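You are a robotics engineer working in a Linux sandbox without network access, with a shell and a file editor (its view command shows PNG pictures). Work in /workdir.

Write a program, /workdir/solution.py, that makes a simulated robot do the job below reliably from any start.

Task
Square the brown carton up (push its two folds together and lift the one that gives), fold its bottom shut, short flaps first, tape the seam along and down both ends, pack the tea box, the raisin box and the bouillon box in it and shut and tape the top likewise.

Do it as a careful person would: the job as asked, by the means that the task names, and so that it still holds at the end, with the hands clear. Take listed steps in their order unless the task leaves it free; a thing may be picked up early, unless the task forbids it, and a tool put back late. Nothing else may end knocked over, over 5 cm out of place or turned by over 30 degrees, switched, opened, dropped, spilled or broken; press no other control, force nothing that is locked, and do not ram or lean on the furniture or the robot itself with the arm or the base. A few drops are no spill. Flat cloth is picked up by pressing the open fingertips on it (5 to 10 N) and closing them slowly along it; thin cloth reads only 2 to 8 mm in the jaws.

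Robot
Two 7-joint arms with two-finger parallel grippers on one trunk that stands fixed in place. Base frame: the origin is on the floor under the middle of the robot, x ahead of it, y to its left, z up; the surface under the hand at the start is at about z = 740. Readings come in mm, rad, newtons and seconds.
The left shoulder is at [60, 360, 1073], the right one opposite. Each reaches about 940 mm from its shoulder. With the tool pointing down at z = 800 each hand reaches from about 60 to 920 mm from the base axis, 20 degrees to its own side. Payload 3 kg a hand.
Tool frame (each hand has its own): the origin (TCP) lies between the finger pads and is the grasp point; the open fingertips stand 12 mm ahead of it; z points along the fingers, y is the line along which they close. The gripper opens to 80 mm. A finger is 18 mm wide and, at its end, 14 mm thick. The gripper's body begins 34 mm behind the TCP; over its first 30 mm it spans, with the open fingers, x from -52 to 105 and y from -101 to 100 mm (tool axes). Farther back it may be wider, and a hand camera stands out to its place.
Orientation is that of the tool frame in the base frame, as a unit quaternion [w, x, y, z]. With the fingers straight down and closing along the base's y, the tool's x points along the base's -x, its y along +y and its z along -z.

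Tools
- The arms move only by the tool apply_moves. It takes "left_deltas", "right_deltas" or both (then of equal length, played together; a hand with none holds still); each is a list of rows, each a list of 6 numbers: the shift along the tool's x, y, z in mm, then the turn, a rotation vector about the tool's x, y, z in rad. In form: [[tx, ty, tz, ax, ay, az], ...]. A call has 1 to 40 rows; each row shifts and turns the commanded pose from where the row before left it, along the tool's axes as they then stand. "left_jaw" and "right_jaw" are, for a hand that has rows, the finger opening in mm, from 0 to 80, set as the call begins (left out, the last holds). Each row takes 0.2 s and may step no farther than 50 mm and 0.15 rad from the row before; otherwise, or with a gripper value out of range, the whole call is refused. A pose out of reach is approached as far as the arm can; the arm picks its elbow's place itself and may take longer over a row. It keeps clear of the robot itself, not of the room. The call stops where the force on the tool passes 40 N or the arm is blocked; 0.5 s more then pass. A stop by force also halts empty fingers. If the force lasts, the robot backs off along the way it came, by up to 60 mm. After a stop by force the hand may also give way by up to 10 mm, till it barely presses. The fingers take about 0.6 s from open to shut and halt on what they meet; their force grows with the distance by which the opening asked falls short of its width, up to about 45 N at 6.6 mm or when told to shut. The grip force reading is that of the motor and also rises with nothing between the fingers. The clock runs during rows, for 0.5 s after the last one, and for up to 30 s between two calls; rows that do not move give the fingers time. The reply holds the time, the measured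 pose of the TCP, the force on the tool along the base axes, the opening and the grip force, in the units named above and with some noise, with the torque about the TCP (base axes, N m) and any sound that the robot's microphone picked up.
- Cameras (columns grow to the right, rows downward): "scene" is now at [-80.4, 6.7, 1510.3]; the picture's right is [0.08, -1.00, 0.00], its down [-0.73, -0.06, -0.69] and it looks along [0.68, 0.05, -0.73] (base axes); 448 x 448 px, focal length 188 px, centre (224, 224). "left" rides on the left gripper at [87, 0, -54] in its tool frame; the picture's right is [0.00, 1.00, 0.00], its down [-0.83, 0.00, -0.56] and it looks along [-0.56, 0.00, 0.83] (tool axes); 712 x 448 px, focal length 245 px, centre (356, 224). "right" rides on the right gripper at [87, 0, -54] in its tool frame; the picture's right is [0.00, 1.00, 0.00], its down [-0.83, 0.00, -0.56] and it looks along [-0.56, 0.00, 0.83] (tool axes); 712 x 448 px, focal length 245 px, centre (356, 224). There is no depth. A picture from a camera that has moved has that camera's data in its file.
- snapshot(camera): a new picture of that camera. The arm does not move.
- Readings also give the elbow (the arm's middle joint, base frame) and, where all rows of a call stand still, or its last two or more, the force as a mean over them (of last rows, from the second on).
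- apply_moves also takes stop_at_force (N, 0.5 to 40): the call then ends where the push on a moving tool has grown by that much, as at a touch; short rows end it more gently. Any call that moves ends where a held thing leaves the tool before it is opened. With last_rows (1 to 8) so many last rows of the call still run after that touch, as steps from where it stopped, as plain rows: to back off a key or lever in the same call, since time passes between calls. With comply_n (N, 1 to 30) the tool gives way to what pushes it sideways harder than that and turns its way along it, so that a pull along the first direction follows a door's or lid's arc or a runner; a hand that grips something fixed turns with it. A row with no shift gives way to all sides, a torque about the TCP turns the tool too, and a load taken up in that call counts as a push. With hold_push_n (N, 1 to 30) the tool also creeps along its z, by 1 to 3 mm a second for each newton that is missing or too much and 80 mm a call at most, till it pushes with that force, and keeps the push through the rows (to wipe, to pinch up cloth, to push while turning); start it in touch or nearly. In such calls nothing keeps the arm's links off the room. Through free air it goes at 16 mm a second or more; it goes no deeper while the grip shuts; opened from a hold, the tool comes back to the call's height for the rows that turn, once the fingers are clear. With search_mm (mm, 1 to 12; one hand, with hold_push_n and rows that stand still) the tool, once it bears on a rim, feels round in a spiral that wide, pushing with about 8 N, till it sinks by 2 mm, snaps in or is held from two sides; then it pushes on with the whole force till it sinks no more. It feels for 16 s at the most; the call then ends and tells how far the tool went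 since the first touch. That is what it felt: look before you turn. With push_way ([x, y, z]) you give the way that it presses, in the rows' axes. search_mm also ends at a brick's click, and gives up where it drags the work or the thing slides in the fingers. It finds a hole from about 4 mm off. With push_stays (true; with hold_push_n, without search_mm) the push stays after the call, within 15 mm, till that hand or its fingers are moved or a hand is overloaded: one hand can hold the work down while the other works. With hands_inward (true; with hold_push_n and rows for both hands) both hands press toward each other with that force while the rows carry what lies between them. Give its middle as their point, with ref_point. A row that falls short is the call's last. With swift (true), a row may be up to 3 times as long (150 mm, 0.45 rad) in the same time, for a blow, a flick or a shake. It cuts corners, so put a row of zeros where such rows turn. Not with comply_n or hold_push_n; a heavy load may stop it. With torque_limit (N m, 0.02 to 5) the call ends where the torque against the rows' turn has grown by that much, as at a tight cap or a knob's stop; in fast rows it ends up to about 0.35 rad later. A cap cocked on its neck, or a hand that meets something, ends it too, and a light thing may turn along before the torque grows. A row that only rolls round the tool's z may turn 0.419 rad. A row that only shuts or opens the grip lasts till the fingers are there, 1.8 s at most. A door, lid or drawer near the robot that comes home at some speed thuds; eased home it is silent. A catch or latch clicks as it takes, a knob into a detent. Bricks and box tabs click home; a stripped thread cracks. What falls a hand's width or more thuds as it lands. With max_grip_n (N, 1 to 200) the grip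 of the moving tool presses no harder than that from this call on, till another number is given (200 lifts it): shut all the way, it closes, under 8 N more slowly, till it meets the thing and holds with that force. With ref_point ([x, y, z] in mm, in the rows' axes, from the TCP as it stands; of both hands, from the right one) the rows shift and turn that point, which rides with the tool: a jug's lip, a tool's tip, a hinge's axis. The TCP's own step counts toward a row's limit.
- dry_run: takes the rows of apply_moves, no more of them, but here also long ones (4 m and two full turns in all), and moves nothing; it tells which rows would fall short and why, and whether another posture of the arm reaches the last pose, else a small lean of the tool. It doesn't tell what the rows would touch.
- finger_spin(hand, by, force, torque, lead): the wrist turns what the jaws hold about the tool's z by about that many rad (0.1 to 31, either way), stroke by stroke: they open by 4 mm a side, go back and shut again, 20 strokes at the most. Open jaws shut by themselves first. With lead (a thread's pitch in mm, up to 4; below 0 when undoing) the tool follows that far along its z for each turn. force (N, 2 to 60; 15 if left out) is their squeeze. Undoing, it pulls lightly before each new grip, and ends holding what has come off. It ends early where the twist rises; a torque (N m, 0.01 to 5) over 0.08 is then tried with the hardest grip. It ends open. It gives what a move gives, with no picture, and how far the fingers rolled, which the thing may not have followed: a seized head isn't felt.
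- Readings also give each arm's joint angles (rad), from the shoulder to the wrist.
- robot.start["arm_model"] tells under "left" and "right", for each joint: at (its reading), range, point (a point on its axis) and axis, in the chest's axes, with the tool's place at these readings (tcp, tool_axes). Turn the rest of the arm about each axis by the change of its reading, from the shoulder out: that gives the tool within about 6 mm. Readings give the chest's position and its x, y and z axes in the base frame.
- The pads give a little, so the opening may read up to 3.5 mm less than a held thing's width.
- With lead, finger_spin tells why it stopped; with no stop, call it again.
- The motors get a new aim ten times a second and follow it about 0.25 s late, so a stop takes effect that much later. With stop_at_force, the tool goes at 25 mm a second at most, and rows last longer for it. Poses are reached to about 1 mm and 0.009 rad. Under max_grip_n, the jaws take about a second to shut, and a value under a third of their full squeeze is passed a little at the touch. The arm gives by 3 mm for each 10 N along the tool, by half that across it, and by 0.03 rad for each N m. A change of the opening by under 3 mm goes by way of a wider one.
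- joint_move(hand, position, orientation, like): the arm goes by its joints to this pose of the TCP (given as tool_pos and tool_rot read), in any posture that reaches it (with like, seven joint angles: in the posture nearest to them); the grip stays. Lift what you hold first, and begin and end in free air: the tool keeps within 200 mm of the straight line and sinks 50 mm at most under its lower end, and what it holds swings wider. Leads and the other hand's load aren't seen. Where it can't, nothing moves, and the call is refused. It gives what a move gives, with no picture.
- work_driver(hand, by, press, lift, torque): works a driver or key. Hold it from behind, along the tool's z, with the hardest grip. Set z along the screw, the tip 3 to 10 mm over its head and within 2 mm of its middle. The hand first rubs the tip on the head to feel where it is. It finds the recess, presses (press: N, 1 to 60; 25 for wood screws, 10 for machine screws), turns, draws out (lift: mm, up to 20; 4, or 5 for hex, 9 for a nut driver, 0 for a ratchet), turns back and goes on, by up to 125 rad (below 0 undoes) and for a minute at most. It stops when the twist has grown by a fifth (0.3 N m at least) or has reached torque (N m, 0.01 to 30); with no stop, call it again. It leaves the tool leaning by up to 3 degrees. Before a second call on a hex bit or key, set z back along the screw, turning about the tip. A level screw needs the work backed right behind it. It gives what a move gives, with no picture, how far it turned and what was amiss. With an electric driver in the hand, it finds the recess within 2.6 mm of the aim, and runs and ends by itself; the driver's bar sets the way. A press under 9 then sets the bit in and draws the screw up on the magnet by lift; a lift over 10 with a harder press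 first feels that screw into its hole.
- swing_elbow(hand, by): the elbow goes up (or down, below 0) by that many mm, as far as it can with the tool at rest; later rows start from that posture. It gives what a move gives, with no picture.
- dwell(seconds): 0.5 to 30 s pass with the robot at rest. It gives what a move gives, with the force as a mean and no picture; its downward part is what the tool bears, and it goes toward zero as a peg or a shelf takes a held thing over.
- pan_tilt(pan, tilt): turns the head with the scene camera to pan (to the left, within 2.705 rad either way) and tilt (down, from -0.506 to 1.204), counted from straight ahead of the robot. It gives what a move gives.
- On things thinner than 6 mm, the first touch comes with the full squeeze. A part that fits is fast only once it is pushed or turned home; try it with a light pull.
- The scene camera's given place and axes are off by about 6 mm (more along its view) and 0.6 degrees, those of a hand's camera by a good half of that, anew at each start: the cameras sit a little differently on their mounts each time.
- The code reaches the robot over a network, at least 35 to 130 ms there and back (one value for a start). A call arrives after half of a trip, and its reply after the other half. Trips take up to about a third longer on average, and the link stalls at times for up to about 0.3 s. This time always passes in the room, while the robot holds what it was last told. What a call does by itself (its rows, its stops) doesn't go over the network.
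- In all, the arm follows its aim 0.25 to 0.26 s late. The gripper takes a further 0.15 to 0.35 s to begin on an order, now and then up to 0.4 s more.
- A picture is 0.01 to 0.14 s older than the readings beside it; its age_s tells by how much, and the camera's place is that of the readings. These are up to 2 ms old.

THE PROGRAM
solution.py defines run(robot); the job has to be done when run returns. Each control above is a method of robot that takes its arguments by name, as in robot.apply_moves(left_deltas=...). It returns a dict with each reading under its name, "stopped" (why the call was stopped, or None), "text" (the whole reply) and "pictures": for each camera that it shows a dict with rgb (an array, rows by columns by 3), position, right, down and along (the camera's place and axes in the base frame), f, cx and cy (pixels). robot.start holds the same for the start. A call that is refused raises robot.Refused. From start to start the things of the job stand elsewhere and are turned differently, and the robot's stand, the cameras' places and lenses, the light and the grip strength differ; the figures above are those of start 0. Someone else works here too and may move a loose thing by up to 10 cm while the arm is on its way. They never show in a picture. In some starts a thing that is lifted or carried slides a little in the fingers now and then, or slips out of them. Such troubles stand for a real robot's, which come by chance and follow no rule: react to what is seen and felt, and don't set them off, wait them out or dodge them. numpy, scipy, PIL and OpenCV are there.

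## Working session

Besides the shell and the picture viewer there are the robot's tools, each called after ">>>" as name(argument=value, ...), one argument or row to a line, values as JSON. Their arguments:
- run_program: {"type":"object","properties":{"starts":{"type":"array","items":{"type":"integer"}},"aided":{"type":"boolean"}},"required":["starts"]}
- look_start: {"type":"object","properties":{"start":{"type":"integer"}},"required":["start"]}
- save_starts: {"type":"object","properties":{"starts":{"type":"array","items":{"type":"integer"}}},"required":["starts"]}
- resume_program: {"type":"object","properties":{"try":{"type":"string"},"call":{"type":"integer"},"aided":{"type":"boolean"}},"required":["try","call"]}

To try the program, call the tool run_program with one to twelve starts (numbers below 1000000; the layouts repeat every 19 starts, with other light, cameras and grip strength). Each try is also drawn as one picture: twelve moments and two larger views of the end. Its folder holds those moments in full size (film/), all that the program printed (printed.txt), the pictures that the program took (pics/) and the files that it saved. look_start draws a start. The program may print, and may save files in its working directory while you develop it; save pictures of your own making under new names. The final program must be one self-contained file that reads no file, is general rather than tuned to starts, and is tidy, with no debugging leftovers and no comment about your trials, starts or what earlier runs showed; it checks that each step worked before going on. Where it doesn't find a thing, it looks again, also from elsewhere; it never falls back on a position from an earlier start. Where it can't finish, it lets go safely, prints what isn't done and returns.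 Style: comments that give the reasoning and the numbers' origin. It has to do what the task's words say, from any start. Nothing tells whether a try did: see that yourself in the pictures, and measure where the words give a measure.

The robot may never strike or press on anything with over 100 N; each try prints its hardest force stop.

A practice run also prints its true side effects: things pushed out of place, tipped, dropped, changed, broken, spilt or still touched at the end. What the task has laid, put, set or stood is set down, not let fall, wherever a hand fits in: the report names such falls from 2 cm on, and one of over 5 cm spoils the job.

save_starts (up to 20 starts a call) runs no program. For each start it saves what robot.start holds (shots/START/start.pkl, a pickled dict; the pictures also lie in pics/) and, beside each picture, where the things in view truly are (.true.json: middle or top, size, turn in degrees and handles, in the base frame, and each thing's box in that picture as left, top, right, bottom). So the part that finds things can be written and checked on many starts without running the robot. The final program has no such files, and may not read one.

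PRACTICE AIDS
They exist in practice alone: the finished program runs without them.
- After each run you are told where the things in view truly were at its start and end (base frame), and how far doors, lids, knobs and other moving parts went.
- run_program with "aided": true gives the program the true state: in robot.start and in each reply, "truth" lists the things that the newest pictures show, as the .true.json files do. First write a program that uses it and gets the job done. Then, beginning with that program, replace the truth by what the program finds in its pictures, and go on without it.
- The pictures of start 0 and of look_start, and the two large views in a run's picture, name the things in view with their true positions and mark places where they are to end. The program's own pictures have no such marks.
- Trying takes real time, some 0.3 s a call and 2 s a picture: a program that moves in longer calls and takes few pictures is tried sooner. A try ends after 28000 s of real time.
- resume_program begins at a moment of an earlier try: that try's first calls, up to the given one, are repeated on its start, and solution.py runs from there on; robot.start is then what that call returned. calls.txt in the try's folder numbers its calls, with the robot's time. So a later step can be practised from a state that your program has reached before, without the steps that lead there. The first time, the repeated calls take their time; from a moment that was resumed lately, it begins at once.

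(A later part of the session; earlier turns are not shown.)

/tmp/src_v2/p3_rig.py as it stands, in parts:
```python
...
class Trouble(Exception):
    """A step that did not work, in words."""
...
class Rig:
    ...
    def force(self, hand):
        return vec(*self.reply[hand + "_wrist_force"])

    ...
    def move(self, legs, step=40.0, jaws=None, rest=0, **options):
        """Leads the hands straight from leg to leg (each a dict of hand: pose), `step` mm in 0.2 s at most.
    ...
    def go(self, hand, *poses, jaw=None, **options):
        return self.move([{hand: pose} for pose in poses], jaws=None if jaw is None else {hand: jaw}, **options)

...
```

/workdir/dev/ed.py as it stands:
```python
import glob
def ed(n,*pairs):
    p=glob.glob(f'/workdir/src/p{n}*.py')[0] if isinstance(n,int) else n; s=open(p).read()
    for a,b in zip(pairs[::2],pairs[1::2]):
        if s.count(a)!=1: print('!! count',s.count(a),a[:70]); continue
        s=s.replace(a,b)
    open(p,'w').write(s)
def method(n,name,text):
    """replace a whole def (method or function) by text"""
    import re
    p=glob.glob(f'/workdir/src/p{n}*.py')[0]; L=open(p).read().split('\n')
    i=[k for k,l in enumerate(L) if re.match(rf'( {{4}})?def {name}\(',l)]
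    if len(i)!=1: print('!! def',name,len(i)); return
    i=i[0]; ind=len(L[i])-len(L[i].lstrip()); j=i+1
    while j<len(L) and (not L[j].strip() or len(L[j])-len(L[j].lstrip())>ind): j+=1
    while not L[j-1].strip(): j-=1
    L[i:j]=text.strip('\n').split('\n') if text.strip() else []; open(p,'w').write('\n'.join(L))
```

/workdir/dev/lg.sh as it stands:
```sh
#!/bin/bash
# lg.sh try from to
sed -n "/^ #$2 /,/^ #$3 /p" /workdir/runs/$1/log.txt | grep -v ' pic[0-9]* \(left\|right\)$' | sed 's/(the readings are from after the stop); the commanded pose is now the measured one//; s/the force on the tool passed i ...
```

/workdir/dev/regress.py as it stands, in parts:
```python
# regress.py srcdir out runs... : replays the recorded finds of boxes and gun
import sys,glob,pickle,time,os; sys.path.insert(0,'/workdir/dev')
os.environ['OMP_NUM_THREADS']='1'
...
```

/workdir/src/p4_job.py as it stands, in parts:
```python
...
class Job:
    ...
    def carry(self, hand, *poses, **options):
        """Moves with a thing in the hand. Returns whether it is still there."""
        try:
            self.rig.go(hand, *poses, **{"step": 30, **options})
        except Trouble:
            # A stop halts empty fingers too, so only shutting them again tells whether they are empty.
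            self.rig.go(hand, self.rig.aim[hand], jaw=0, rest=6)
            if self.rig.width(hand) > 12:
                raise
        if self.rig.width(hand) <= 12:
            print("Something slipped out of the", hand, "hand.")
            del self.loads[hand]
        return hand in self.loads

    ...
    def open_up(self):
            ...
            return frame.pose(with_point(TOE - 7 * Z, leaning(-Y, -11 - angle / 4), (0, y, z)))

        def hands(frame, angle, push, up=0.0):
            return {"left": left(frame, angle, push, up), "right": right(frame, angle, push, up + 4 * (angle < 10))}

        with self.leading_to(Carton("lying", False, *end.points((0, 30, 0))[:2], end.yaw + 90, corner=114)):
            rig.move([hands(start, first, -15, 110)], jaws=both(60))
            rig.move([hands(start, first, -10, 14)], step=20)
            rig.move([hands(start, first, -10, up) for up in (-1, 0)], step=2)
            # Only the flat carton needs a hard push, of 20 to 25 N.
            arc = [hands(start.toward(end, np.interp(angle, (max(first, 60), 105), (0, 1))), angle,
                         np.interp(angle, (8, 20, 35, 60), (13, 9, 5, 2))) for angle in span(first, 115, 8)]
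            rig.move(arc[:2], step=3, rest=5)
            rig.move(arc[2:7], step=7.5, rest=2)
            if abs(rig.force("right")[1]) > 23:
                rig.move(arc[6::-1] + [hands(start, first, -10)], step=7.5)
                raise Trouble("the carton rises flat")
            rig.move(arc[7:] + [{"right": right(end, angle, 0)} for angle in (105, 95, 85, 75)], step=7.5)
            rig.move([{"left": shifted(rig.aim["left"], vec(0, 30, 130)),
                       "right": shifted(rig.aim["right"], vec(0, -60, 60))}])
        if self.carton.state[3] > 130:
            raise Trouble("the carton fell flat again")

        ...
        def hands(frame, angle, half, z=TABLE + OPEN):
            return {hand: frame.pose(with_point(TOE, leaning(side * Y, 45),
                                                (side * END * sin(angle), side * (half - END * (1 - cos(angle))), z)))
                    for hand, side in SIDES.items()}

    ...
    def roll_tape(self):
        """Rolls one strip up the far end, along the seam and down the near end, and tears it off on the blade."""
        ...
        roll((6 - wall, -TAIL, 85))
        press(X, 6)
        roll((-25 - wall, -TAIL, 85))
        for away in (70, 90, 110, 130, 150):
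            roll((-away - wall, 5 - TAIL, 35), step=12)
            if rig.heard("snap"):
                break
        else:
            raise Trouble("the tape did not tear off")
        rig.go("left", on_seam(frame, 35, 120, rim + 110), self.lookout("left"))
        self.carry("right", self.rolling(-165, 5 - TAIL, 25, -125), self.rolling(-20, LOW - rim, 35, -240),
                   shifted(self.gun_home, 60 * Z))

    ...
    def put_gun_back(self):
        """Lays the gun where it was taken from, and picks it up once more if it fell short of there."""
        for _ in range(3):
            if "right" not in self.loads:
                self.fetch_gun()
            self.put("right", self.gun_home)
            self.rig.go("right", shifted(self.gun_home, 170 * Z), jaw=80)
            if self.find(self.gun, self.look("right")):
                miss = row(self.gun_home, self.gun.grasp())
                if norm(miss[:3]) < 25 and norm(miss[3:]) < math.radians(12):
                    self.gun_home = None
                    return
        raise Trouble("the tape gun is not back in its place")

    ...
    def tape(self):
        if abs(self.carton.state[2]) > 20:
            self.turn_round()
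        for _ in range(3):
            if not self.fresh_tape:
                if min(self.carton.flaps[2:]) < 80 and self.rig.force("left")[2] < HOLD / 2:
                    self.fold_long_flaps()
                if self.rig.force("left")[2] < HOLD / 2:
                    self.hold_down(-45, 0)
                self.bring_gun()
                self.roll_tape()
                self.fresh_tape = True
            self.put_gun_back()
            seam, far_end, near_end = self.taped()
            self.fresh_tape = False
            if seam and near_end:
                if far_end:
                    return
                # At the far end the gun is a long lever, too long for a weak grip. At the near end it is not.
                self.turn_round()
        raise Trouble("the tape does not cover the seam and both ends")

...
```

View /workdir/pics/v.png

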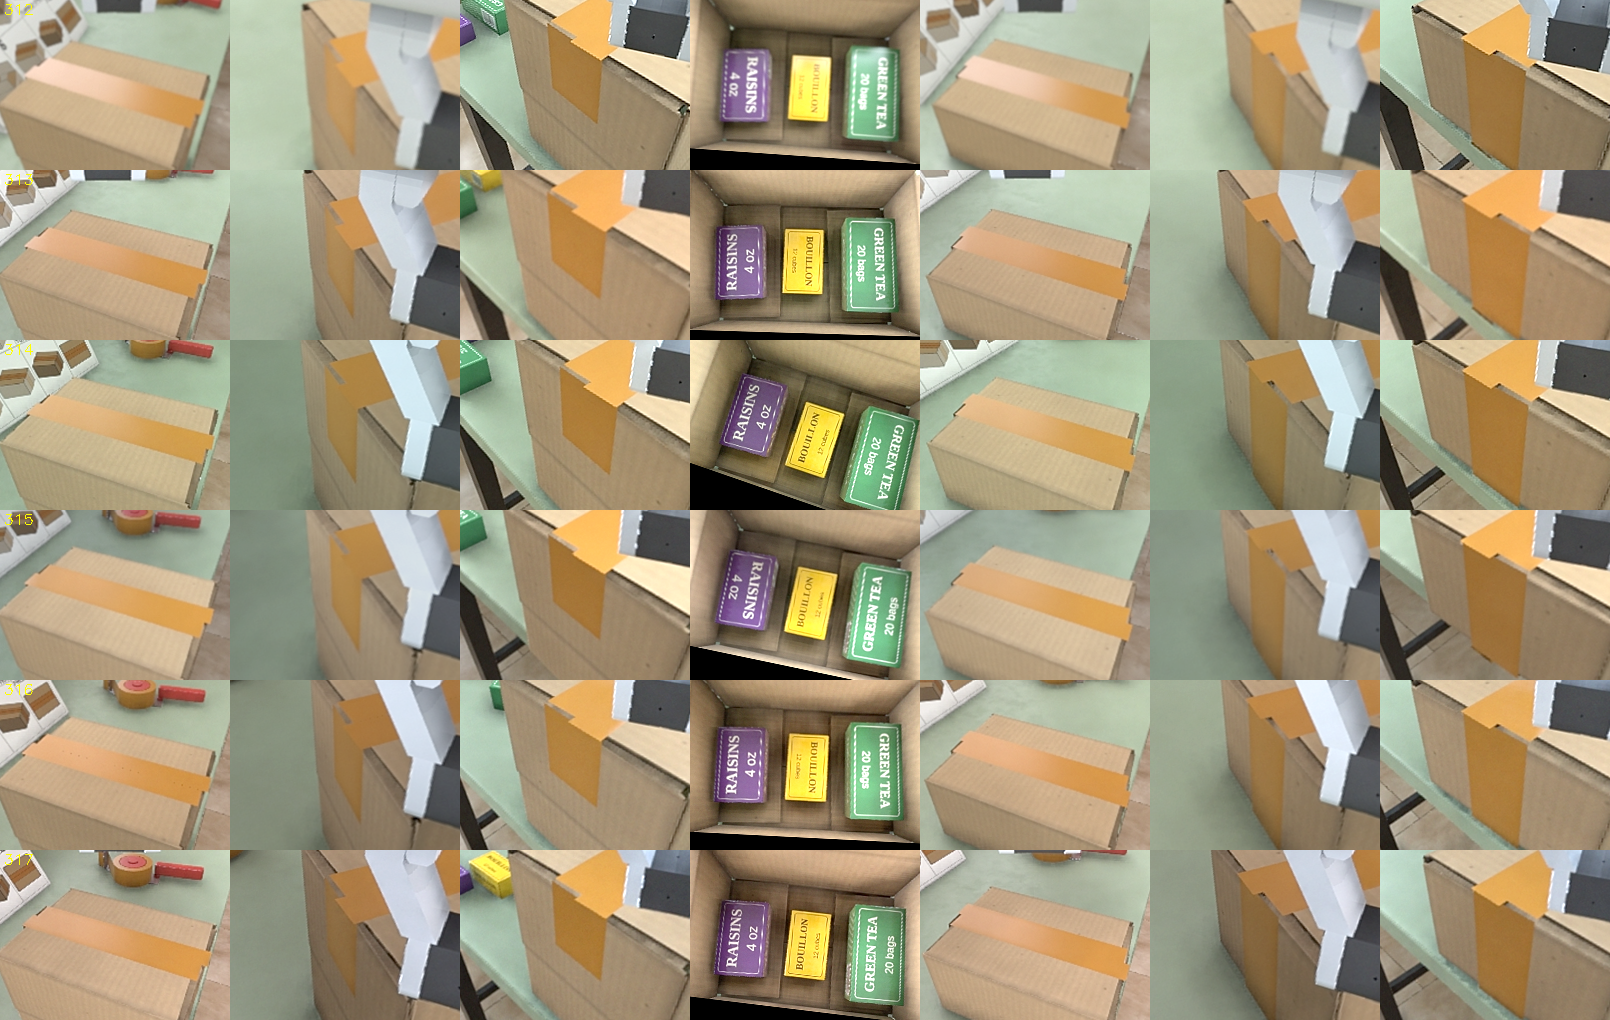

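```bash
cd /workdir && sed -n '/== 2 open/,/== 3 stand/p' runs/103_start312/log.txt | grep -v ' pic[0-9]* \(left\|right\)$' | cut -c1-200; grep CAL runs/103_start312/log.txt; dev/lg.sh 103_start323 143 152 200
```

```text
== 2 open the carton (call 57, 113s) corner 2.0
 #58 116s see_carton L(580,111,1049)w0 R(577,-170,1050)w0
 #59 118s unwind left [-0.316, 0.028, 0.73, 2.162, 0.222, 0.77, -0.86]
  FIND#61 carton ok q[0.95] (675,-335,113,178,0,0,0,0) err(-0.7 0.3 -0.6)
 #62 121s drag R(686,-336,825)F(-1,1,1)w80
 #63 124s drag R(686,-336,765)w80 TOUCH | carton(646,-267,742)y-66 
 #64 131s drag R(654,-101,765)F(0,-6,15)w80 | carton(614,-33,742)y-66 
 #65 133s drag R(651,-99,886)w80 | carton(614,-32,742)y-66 
 #66 135s see_carton L(580,110,1049)w0 R(578,-169,1050)w0
  FIND#68 carton ok q[0.93] (644,-102,113,178,0,0,0,0) err(-0.8 -1.0 -0.7)
 #69 138s drag R(652,-96,825)w80
 #70 141s drag R(651,-96,765)w80 TOUCH
 #71 144s drag R(655,-101,764)F(-3,-9,20)w80 | carton(646,-28,742)y-89 
 #72 145s drag R(649,-98,885)w80 | carton(643,-26,742)y-89 
 #73 147s see_carton L(580,111,1049)w0 R(580,-172,1049)w0
  FIND#75 carton ok q[0.86] (644,-102,90,178,0,0,0,0) err(-0.1 -0.7 -0.6)
 #76 150s open_up L(641,102,863)w60 R(647,-303,868)w60
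 #77 152s open_up L(643,98,767)w60 R(646,-301,774)w60
 #78 155s open_up L(643,99,755)w60 R(646,-299,760)w60
 #79 160s open_up L(646,87,755)F(-1,24,5)w60 R(645,-288,780)F(0,-24,1)w60 | carton(645,-27,747)y-90t3 
 #80 164s open_up L(646,100,755)F(-1,27,3)w60 R(646,-256,868)F(-1,-31,10)w60 | carton(645,-10,773)y-90t17 
 #81 169s open_up L(644,99,754)w60 R(645,-300,760)w60 | carton(643,-26,742)y-89 
Cut short: the carton rises flat
 #82 173s let_go L(644,104,1050)w60 R(645,-291,1050)w60
 #83 175s see_carton L(581,111,1048)w0 R(580,-170,1050)w0
  FIND#85 carton ok q[0.19, 0.94] (644,-101,91,178,0,0,1,0) err(0.1 -0.1 -0.3)
Trying again to open the carton: the carton fell flat again
 #86 177s let_go L(574,122,1098)w0 R(573,-182,1099)w0
 #87 178s see_carton L(579,109,1049)w0 R(579,-172,1051)w0
  FIND#89 carton ok q[0.95] (645,-101,91,178,0,0,1,1) err(0.4 -0.4 -0.3)
 #90 179s see_carton L(579,110,1049)w0 R(580,-171,1050)w0
  FIND#92 carton ok q[0.93] (645,-101,91,178,0,0,1,1) err(0.5 -0.4 -0.2)
 #93 182s open_up L(642,104,862)w60 R(649,-303,871)w60
 #94 184s open_up L(643,100,770)w60 R(648,-299,772)w60
 #95 187s open_up L(642,99,754)w60 R(648,-299,759)w60
 #96 191s open_up L(645,87,755)F(-1,24,4)w60 R(648,-288,780)F(2,-23,2)w60 | carton(645,-28,747)y-90t3 
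 #97 195s open_up L(644,101,755)F(0,30,2)w60 R(648,-255,869)F(1,-31,10)w60 | carton(645,-9,773)y-90t17 
 #98 200s open_up L(642,97,754)w60 R(648,-300,760)w60 | carton(643,-27,742)y-89 
Cut short: the carton rises flat
 #99 205s let_go L(642,104,1051)w60 R(646,-290,1050)w60
 #100 207s see_carton L(580,110,1048)w0 R(580,-171,1050)w0
  FIND#102 carton ok q[0.23, 0.96] (644,-102,91,178,0,0,1,0) err(0.1 -0.2 -0.3)
Trying again to open the carton: the carton fell flat again
 #103 209s let_go L(574,122,1099)w0 R(573,-183,1098)w0
 #104 210s see_carton L(580,108,1050)w0 R(580,-170,1050)w0
  FIND#106 carton ok q[0.94] (645,-102,91,178,0,0,1,1) err(0.5 -0.0 -0.3)
 #107 211s see_carton L(580,111,1050)w0 R(580,-171,1050)w0
  FIND#109 carton ok q[0.94] (645,-102,91,178,0,0,1,1) err(0.4 -0.1 -0.2)
 #110 213s open_up L(641,102,862)w60 R(648,-308,869)w60
 #111 214s open_up L(641,99,767)w60 R(648,-299,775)w60
 #112 217s open_up L(642,99,755)w60 R(648,-299,759)w60
 #113 221s open_up L(644,88,755)F(-1,22,4)w60 R(648,-286,781)F(0,-21,2)w60 | carton(645,-27,742)y-90 LW=10 
 #114 225s open_up L(642,89,754)F(0,3,-1)w60 R(647,-241,866)F(0,-4,2)w60 | carton(644,-28,742)y-89 LW=46 
 #115 233s open_up L(641,56,778)w60 R(647,-230,907)F(0,-1,8)w60 | carton(644,-92,742)y-90 LW=75 
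 #116 234s open_up L(641,87,910)w60 R(645,-290,965)w60 | LW=62 
 #117 237s see_carton L(580,111,1049)w0 R(580,-172,1050)w0
 #118 241s unwind left [-0.044, 0.024, 0.457, 2.161, 0.232, 0.777, -0.878]
 #120 241s see_carton pic35 right | Rt=0 
  FIND#120 carton ok q[0.85] (646,-127,90,119,3,0,2,2) err(2.2 0.9 0.5)
== 3 stand it up (call 120, 241s) corner 61.5
  CAL {'front': 530.0, 'left': 338.0} [ 0.9  2.4 -5.7 -0.1 -0.  -0.1] [-2.7 -0.7 -0.5 -0.   0.   0.3] cart err(-0.6 0.4 -0.6) tape err(-1.5 -0.5 -0.1) tea  err(-0.1 0.1 -0.5) rais err(-0.2 0.3 -0.5) boui err(-0.8 -0.6 -0.3)
 #143 308s roll_tape L(719,13,933)F(3,0,18)w80 R(373,-22,1050)F(0,0,-4)w22 heard=snap | gun(412,-23,1025)y-3t90 
 #144 310s roll_tape L(580,110,1106)w80 | carton(662,47,866)y-179t90 gun(411,-22,1025)y-3t90 Ft=2 
 #145 317s roll_tape R(717,-642,830)w0 STOP stopped in row 27 (right hand): the held thing left the tool; the commanded pose is now the measured one | gun(758,-579,769)y10 
 #146 318s roll_tape R(717,-642,830)w0 STOP stopped in row 1 (right hand): the held thing left the tool; the commanded pose is now the measured one
Trying again to tape the bottom: stopped in row 1 (right hand): the held thing left the tool; the commanded pose is now the measured one
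 #147 320s let_go R(668,-643,949)w0
Something slipped out of the right hand.
 #148 322s let_go L(573,122,1153)w80 R(650,-645,1051)w0
 #149 326s see_carton L(579,110,1108)w0 R(579,-172,1106)w0
  FIND#151 carton ok q[0.99] (660,-32,1,87,92,90,88,93) err(-0.5 -2.3 -0.0)
 #152 329s hold_down L(613,-33,943)w80
```

```bash
cd /workdir && cat > /tmp/e.py <<'E'
import sys; sys.path.insert(0,'/workdir/dev')
from ed import *
ed(4,'''            self.rig.go(hand, self.rig.aim[hand], jaw=0, rest=6)
''','''            with contextlib.suppress(Trouble):
                self.rig.go(hand, self.rig.aim[hand], jaw=0, rest=6)
''',
'''            raise Trouble("the tape did not tear off")
''','''            raise Trouble("the tape did not tear off")
        self.fresh_tape = True
''',
'''                self.roll_tape()
                self.fresh_tape = True
''','''                self.roll_tape()
''',
'''            rig.move([hands(start, first, -10, up) for up in (-1, 0)], step=2)
''','',
'''            rig.move(arc[:2], step=3, rest=5)
            rig.move(arc[2:7], step=7.5, rest=2)
            if abs(rig.force("right")[1]) > 23:
                rig.move(arc[6::-1] + [hands(start, first, -10)], step=7.5)
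                raise Trouble("the carton rises flat")
''','''            for _ in range(3):
                rig.move([hands(start, first, -10, up) for up in (-1, 0)], step=2)
                rig.move(arc[:2], step=3, rest=5)
                rig.move(arc[2:7], step=7.5, rest=2)
                if abs(rig.force("right")[1]) < 23:
                    break
                # The push has not eased, so the carton is rising without opening. It is laid down again.
                rig.move(arc[6::-1] + [hands(start, first, -10)], step=7.5)
            else:
                raise Trouble("the carton rises flat")
''')
E
python3 /tmp/e.py; dev/lg.sh 103_start316 128 146 220 | head -40; grep -n "slipped" -B6 -A8 runs/103_start320/log.txt | cut -c1-200
```

```text
 #128 289s see_carton L(580,111,1107)w0 R(578,-170,1105)w0
  FIND#130 carton ok q[0.98] (647,-26,2,87,87,90,86,84) err(-0.7 -1.2 0.6)
 #131 292s taped L(772,93,982)w0 R(512,-93,982)w0
 #134 296s taped L(580,112,1108)w0 R(580,-170,1107)w0
TAPE [0.6, 0.53, 0.55, 0.55, 0.48, 0.27, 0.15] [-0.0, 0.61]
 #135 298s turn_round L(643,90,900)w50 R(650,-143,900)F(-1,0,1)w50
 #136 300s turn_round L(646,64,899)F(-2,11,1)w50 R(650,-116,900)F(0,-11,0)w50 | carton(649,51,866)y-178t90 
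 #137 304s turn_round L(579,29,899)F(-8,10,1)w50 R(712,-93,901)F(9,-10,0)w50 | carton(591,22,866)y-132t90 
 #138 306s turn_round L(556,49,989)w50 R(732,-110,989)w50 | carton(589,23,866)y-131t90 
 #139 308s see_carton L(580,111,1107)w0 R(579,-171,1107)w0
  FIND#141 carton ok q[0.94] (644,-30,49,87,86,90,88,87) err(-0.8 -0.3 -0.1)
 #142 312s turn_round L(740,80,898)w49 R(548,-140,899)w50
 #143 314s turn_round L(723,63,900)F(6,9,0)w50 R(568,-121,899)F(-6,-10,2)w50 | carton(589,22,867)y-130t90 
 #144 318s turn_round L(565,58,899)F(-8,7,0)w50 R(726,-120,902)F(8,-7,0)w50 | carton(590,-81,867)y-46t90 
 #145 320s turn_round L(544,80,989)w49 R(745,-140,990)w50 | carton(589,-79,866)y-46t90 
 #146 323s see_carton L(580,111,1108)w0 R(580,-171,1106)w0
333- #271 552s hover pic59 right
334-  FIND#271 tape gun ok q[1.0] (799,-473,14,0) err(1.7 -1.0 0.2)
335- #272 554s take L(599,-33,859)F(-2,2,19)w80 R(764,-497,816)w38
336- #273 557s take L(599,-33,859)F(-2,3,19)w80 R(764,-502,770)F(1,0,3)w38
337- #274 558s take L(599,-33,859)F(-2,2,20)w80 R(764,-501,770)F(2,1,2)w22 | gun(798,-475,769)y14 
338- #275 559s fetch_gun L(599,-33,859)F(-2,1,19)w80 R(766,-500,829)w7 | gun(778,-493,770)y22 
339:Something slipped out of the right hand.
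340- #276 561s hover L(599,-33,859)F(-2,2,19)w80 R(764,-500,925)w80 | gun(779,-494,769)y23 
341- #277 561s hover pic60 right
342-  FIND#277 tape gun ok q[1.0] (780,-495,23,0) err(0.6 -1.0 0.3)
343- #278 562s hover L(599,-33,859)F(-2,3,20)w80 R(748,-526,927)w80
344- #279 562s hover pic61 right
345-  FIND#279 tape gun ok q[1.0] (779,-495,23,0) err(0.3 -1.2 0.3)
346- #280 564s take L(599,-33,859)F(-2,1,19)w80 R(747,-529,815)w38
347- #281 566s take L(599,-33,859)F(-2,1,20)w80 R(747,-526,771)w38
```

```bash
cd /workdir && python3 dev/build.py 99 && awk 'length>120' src/*.py | wc -l; cat > dev/ev.sh <<'E'
#!/bin/bash
# ev.sh runNo : events worth a look
for d in /workdir/runs/$1_*; do echo "== $(basename $d) $(grep -c TAPE $d/log.txt) tape checks"; grep -E "Trying|Cut short|stays in|FAIL|leant|STOP| NO q|reach" $d/log.txt | sed 's/; the commanded pose is now the measured one//; s/ q\[.*\]//' | cut -c1-190; done
E
chmod +x dev/ev.sh
```

```text
0
```

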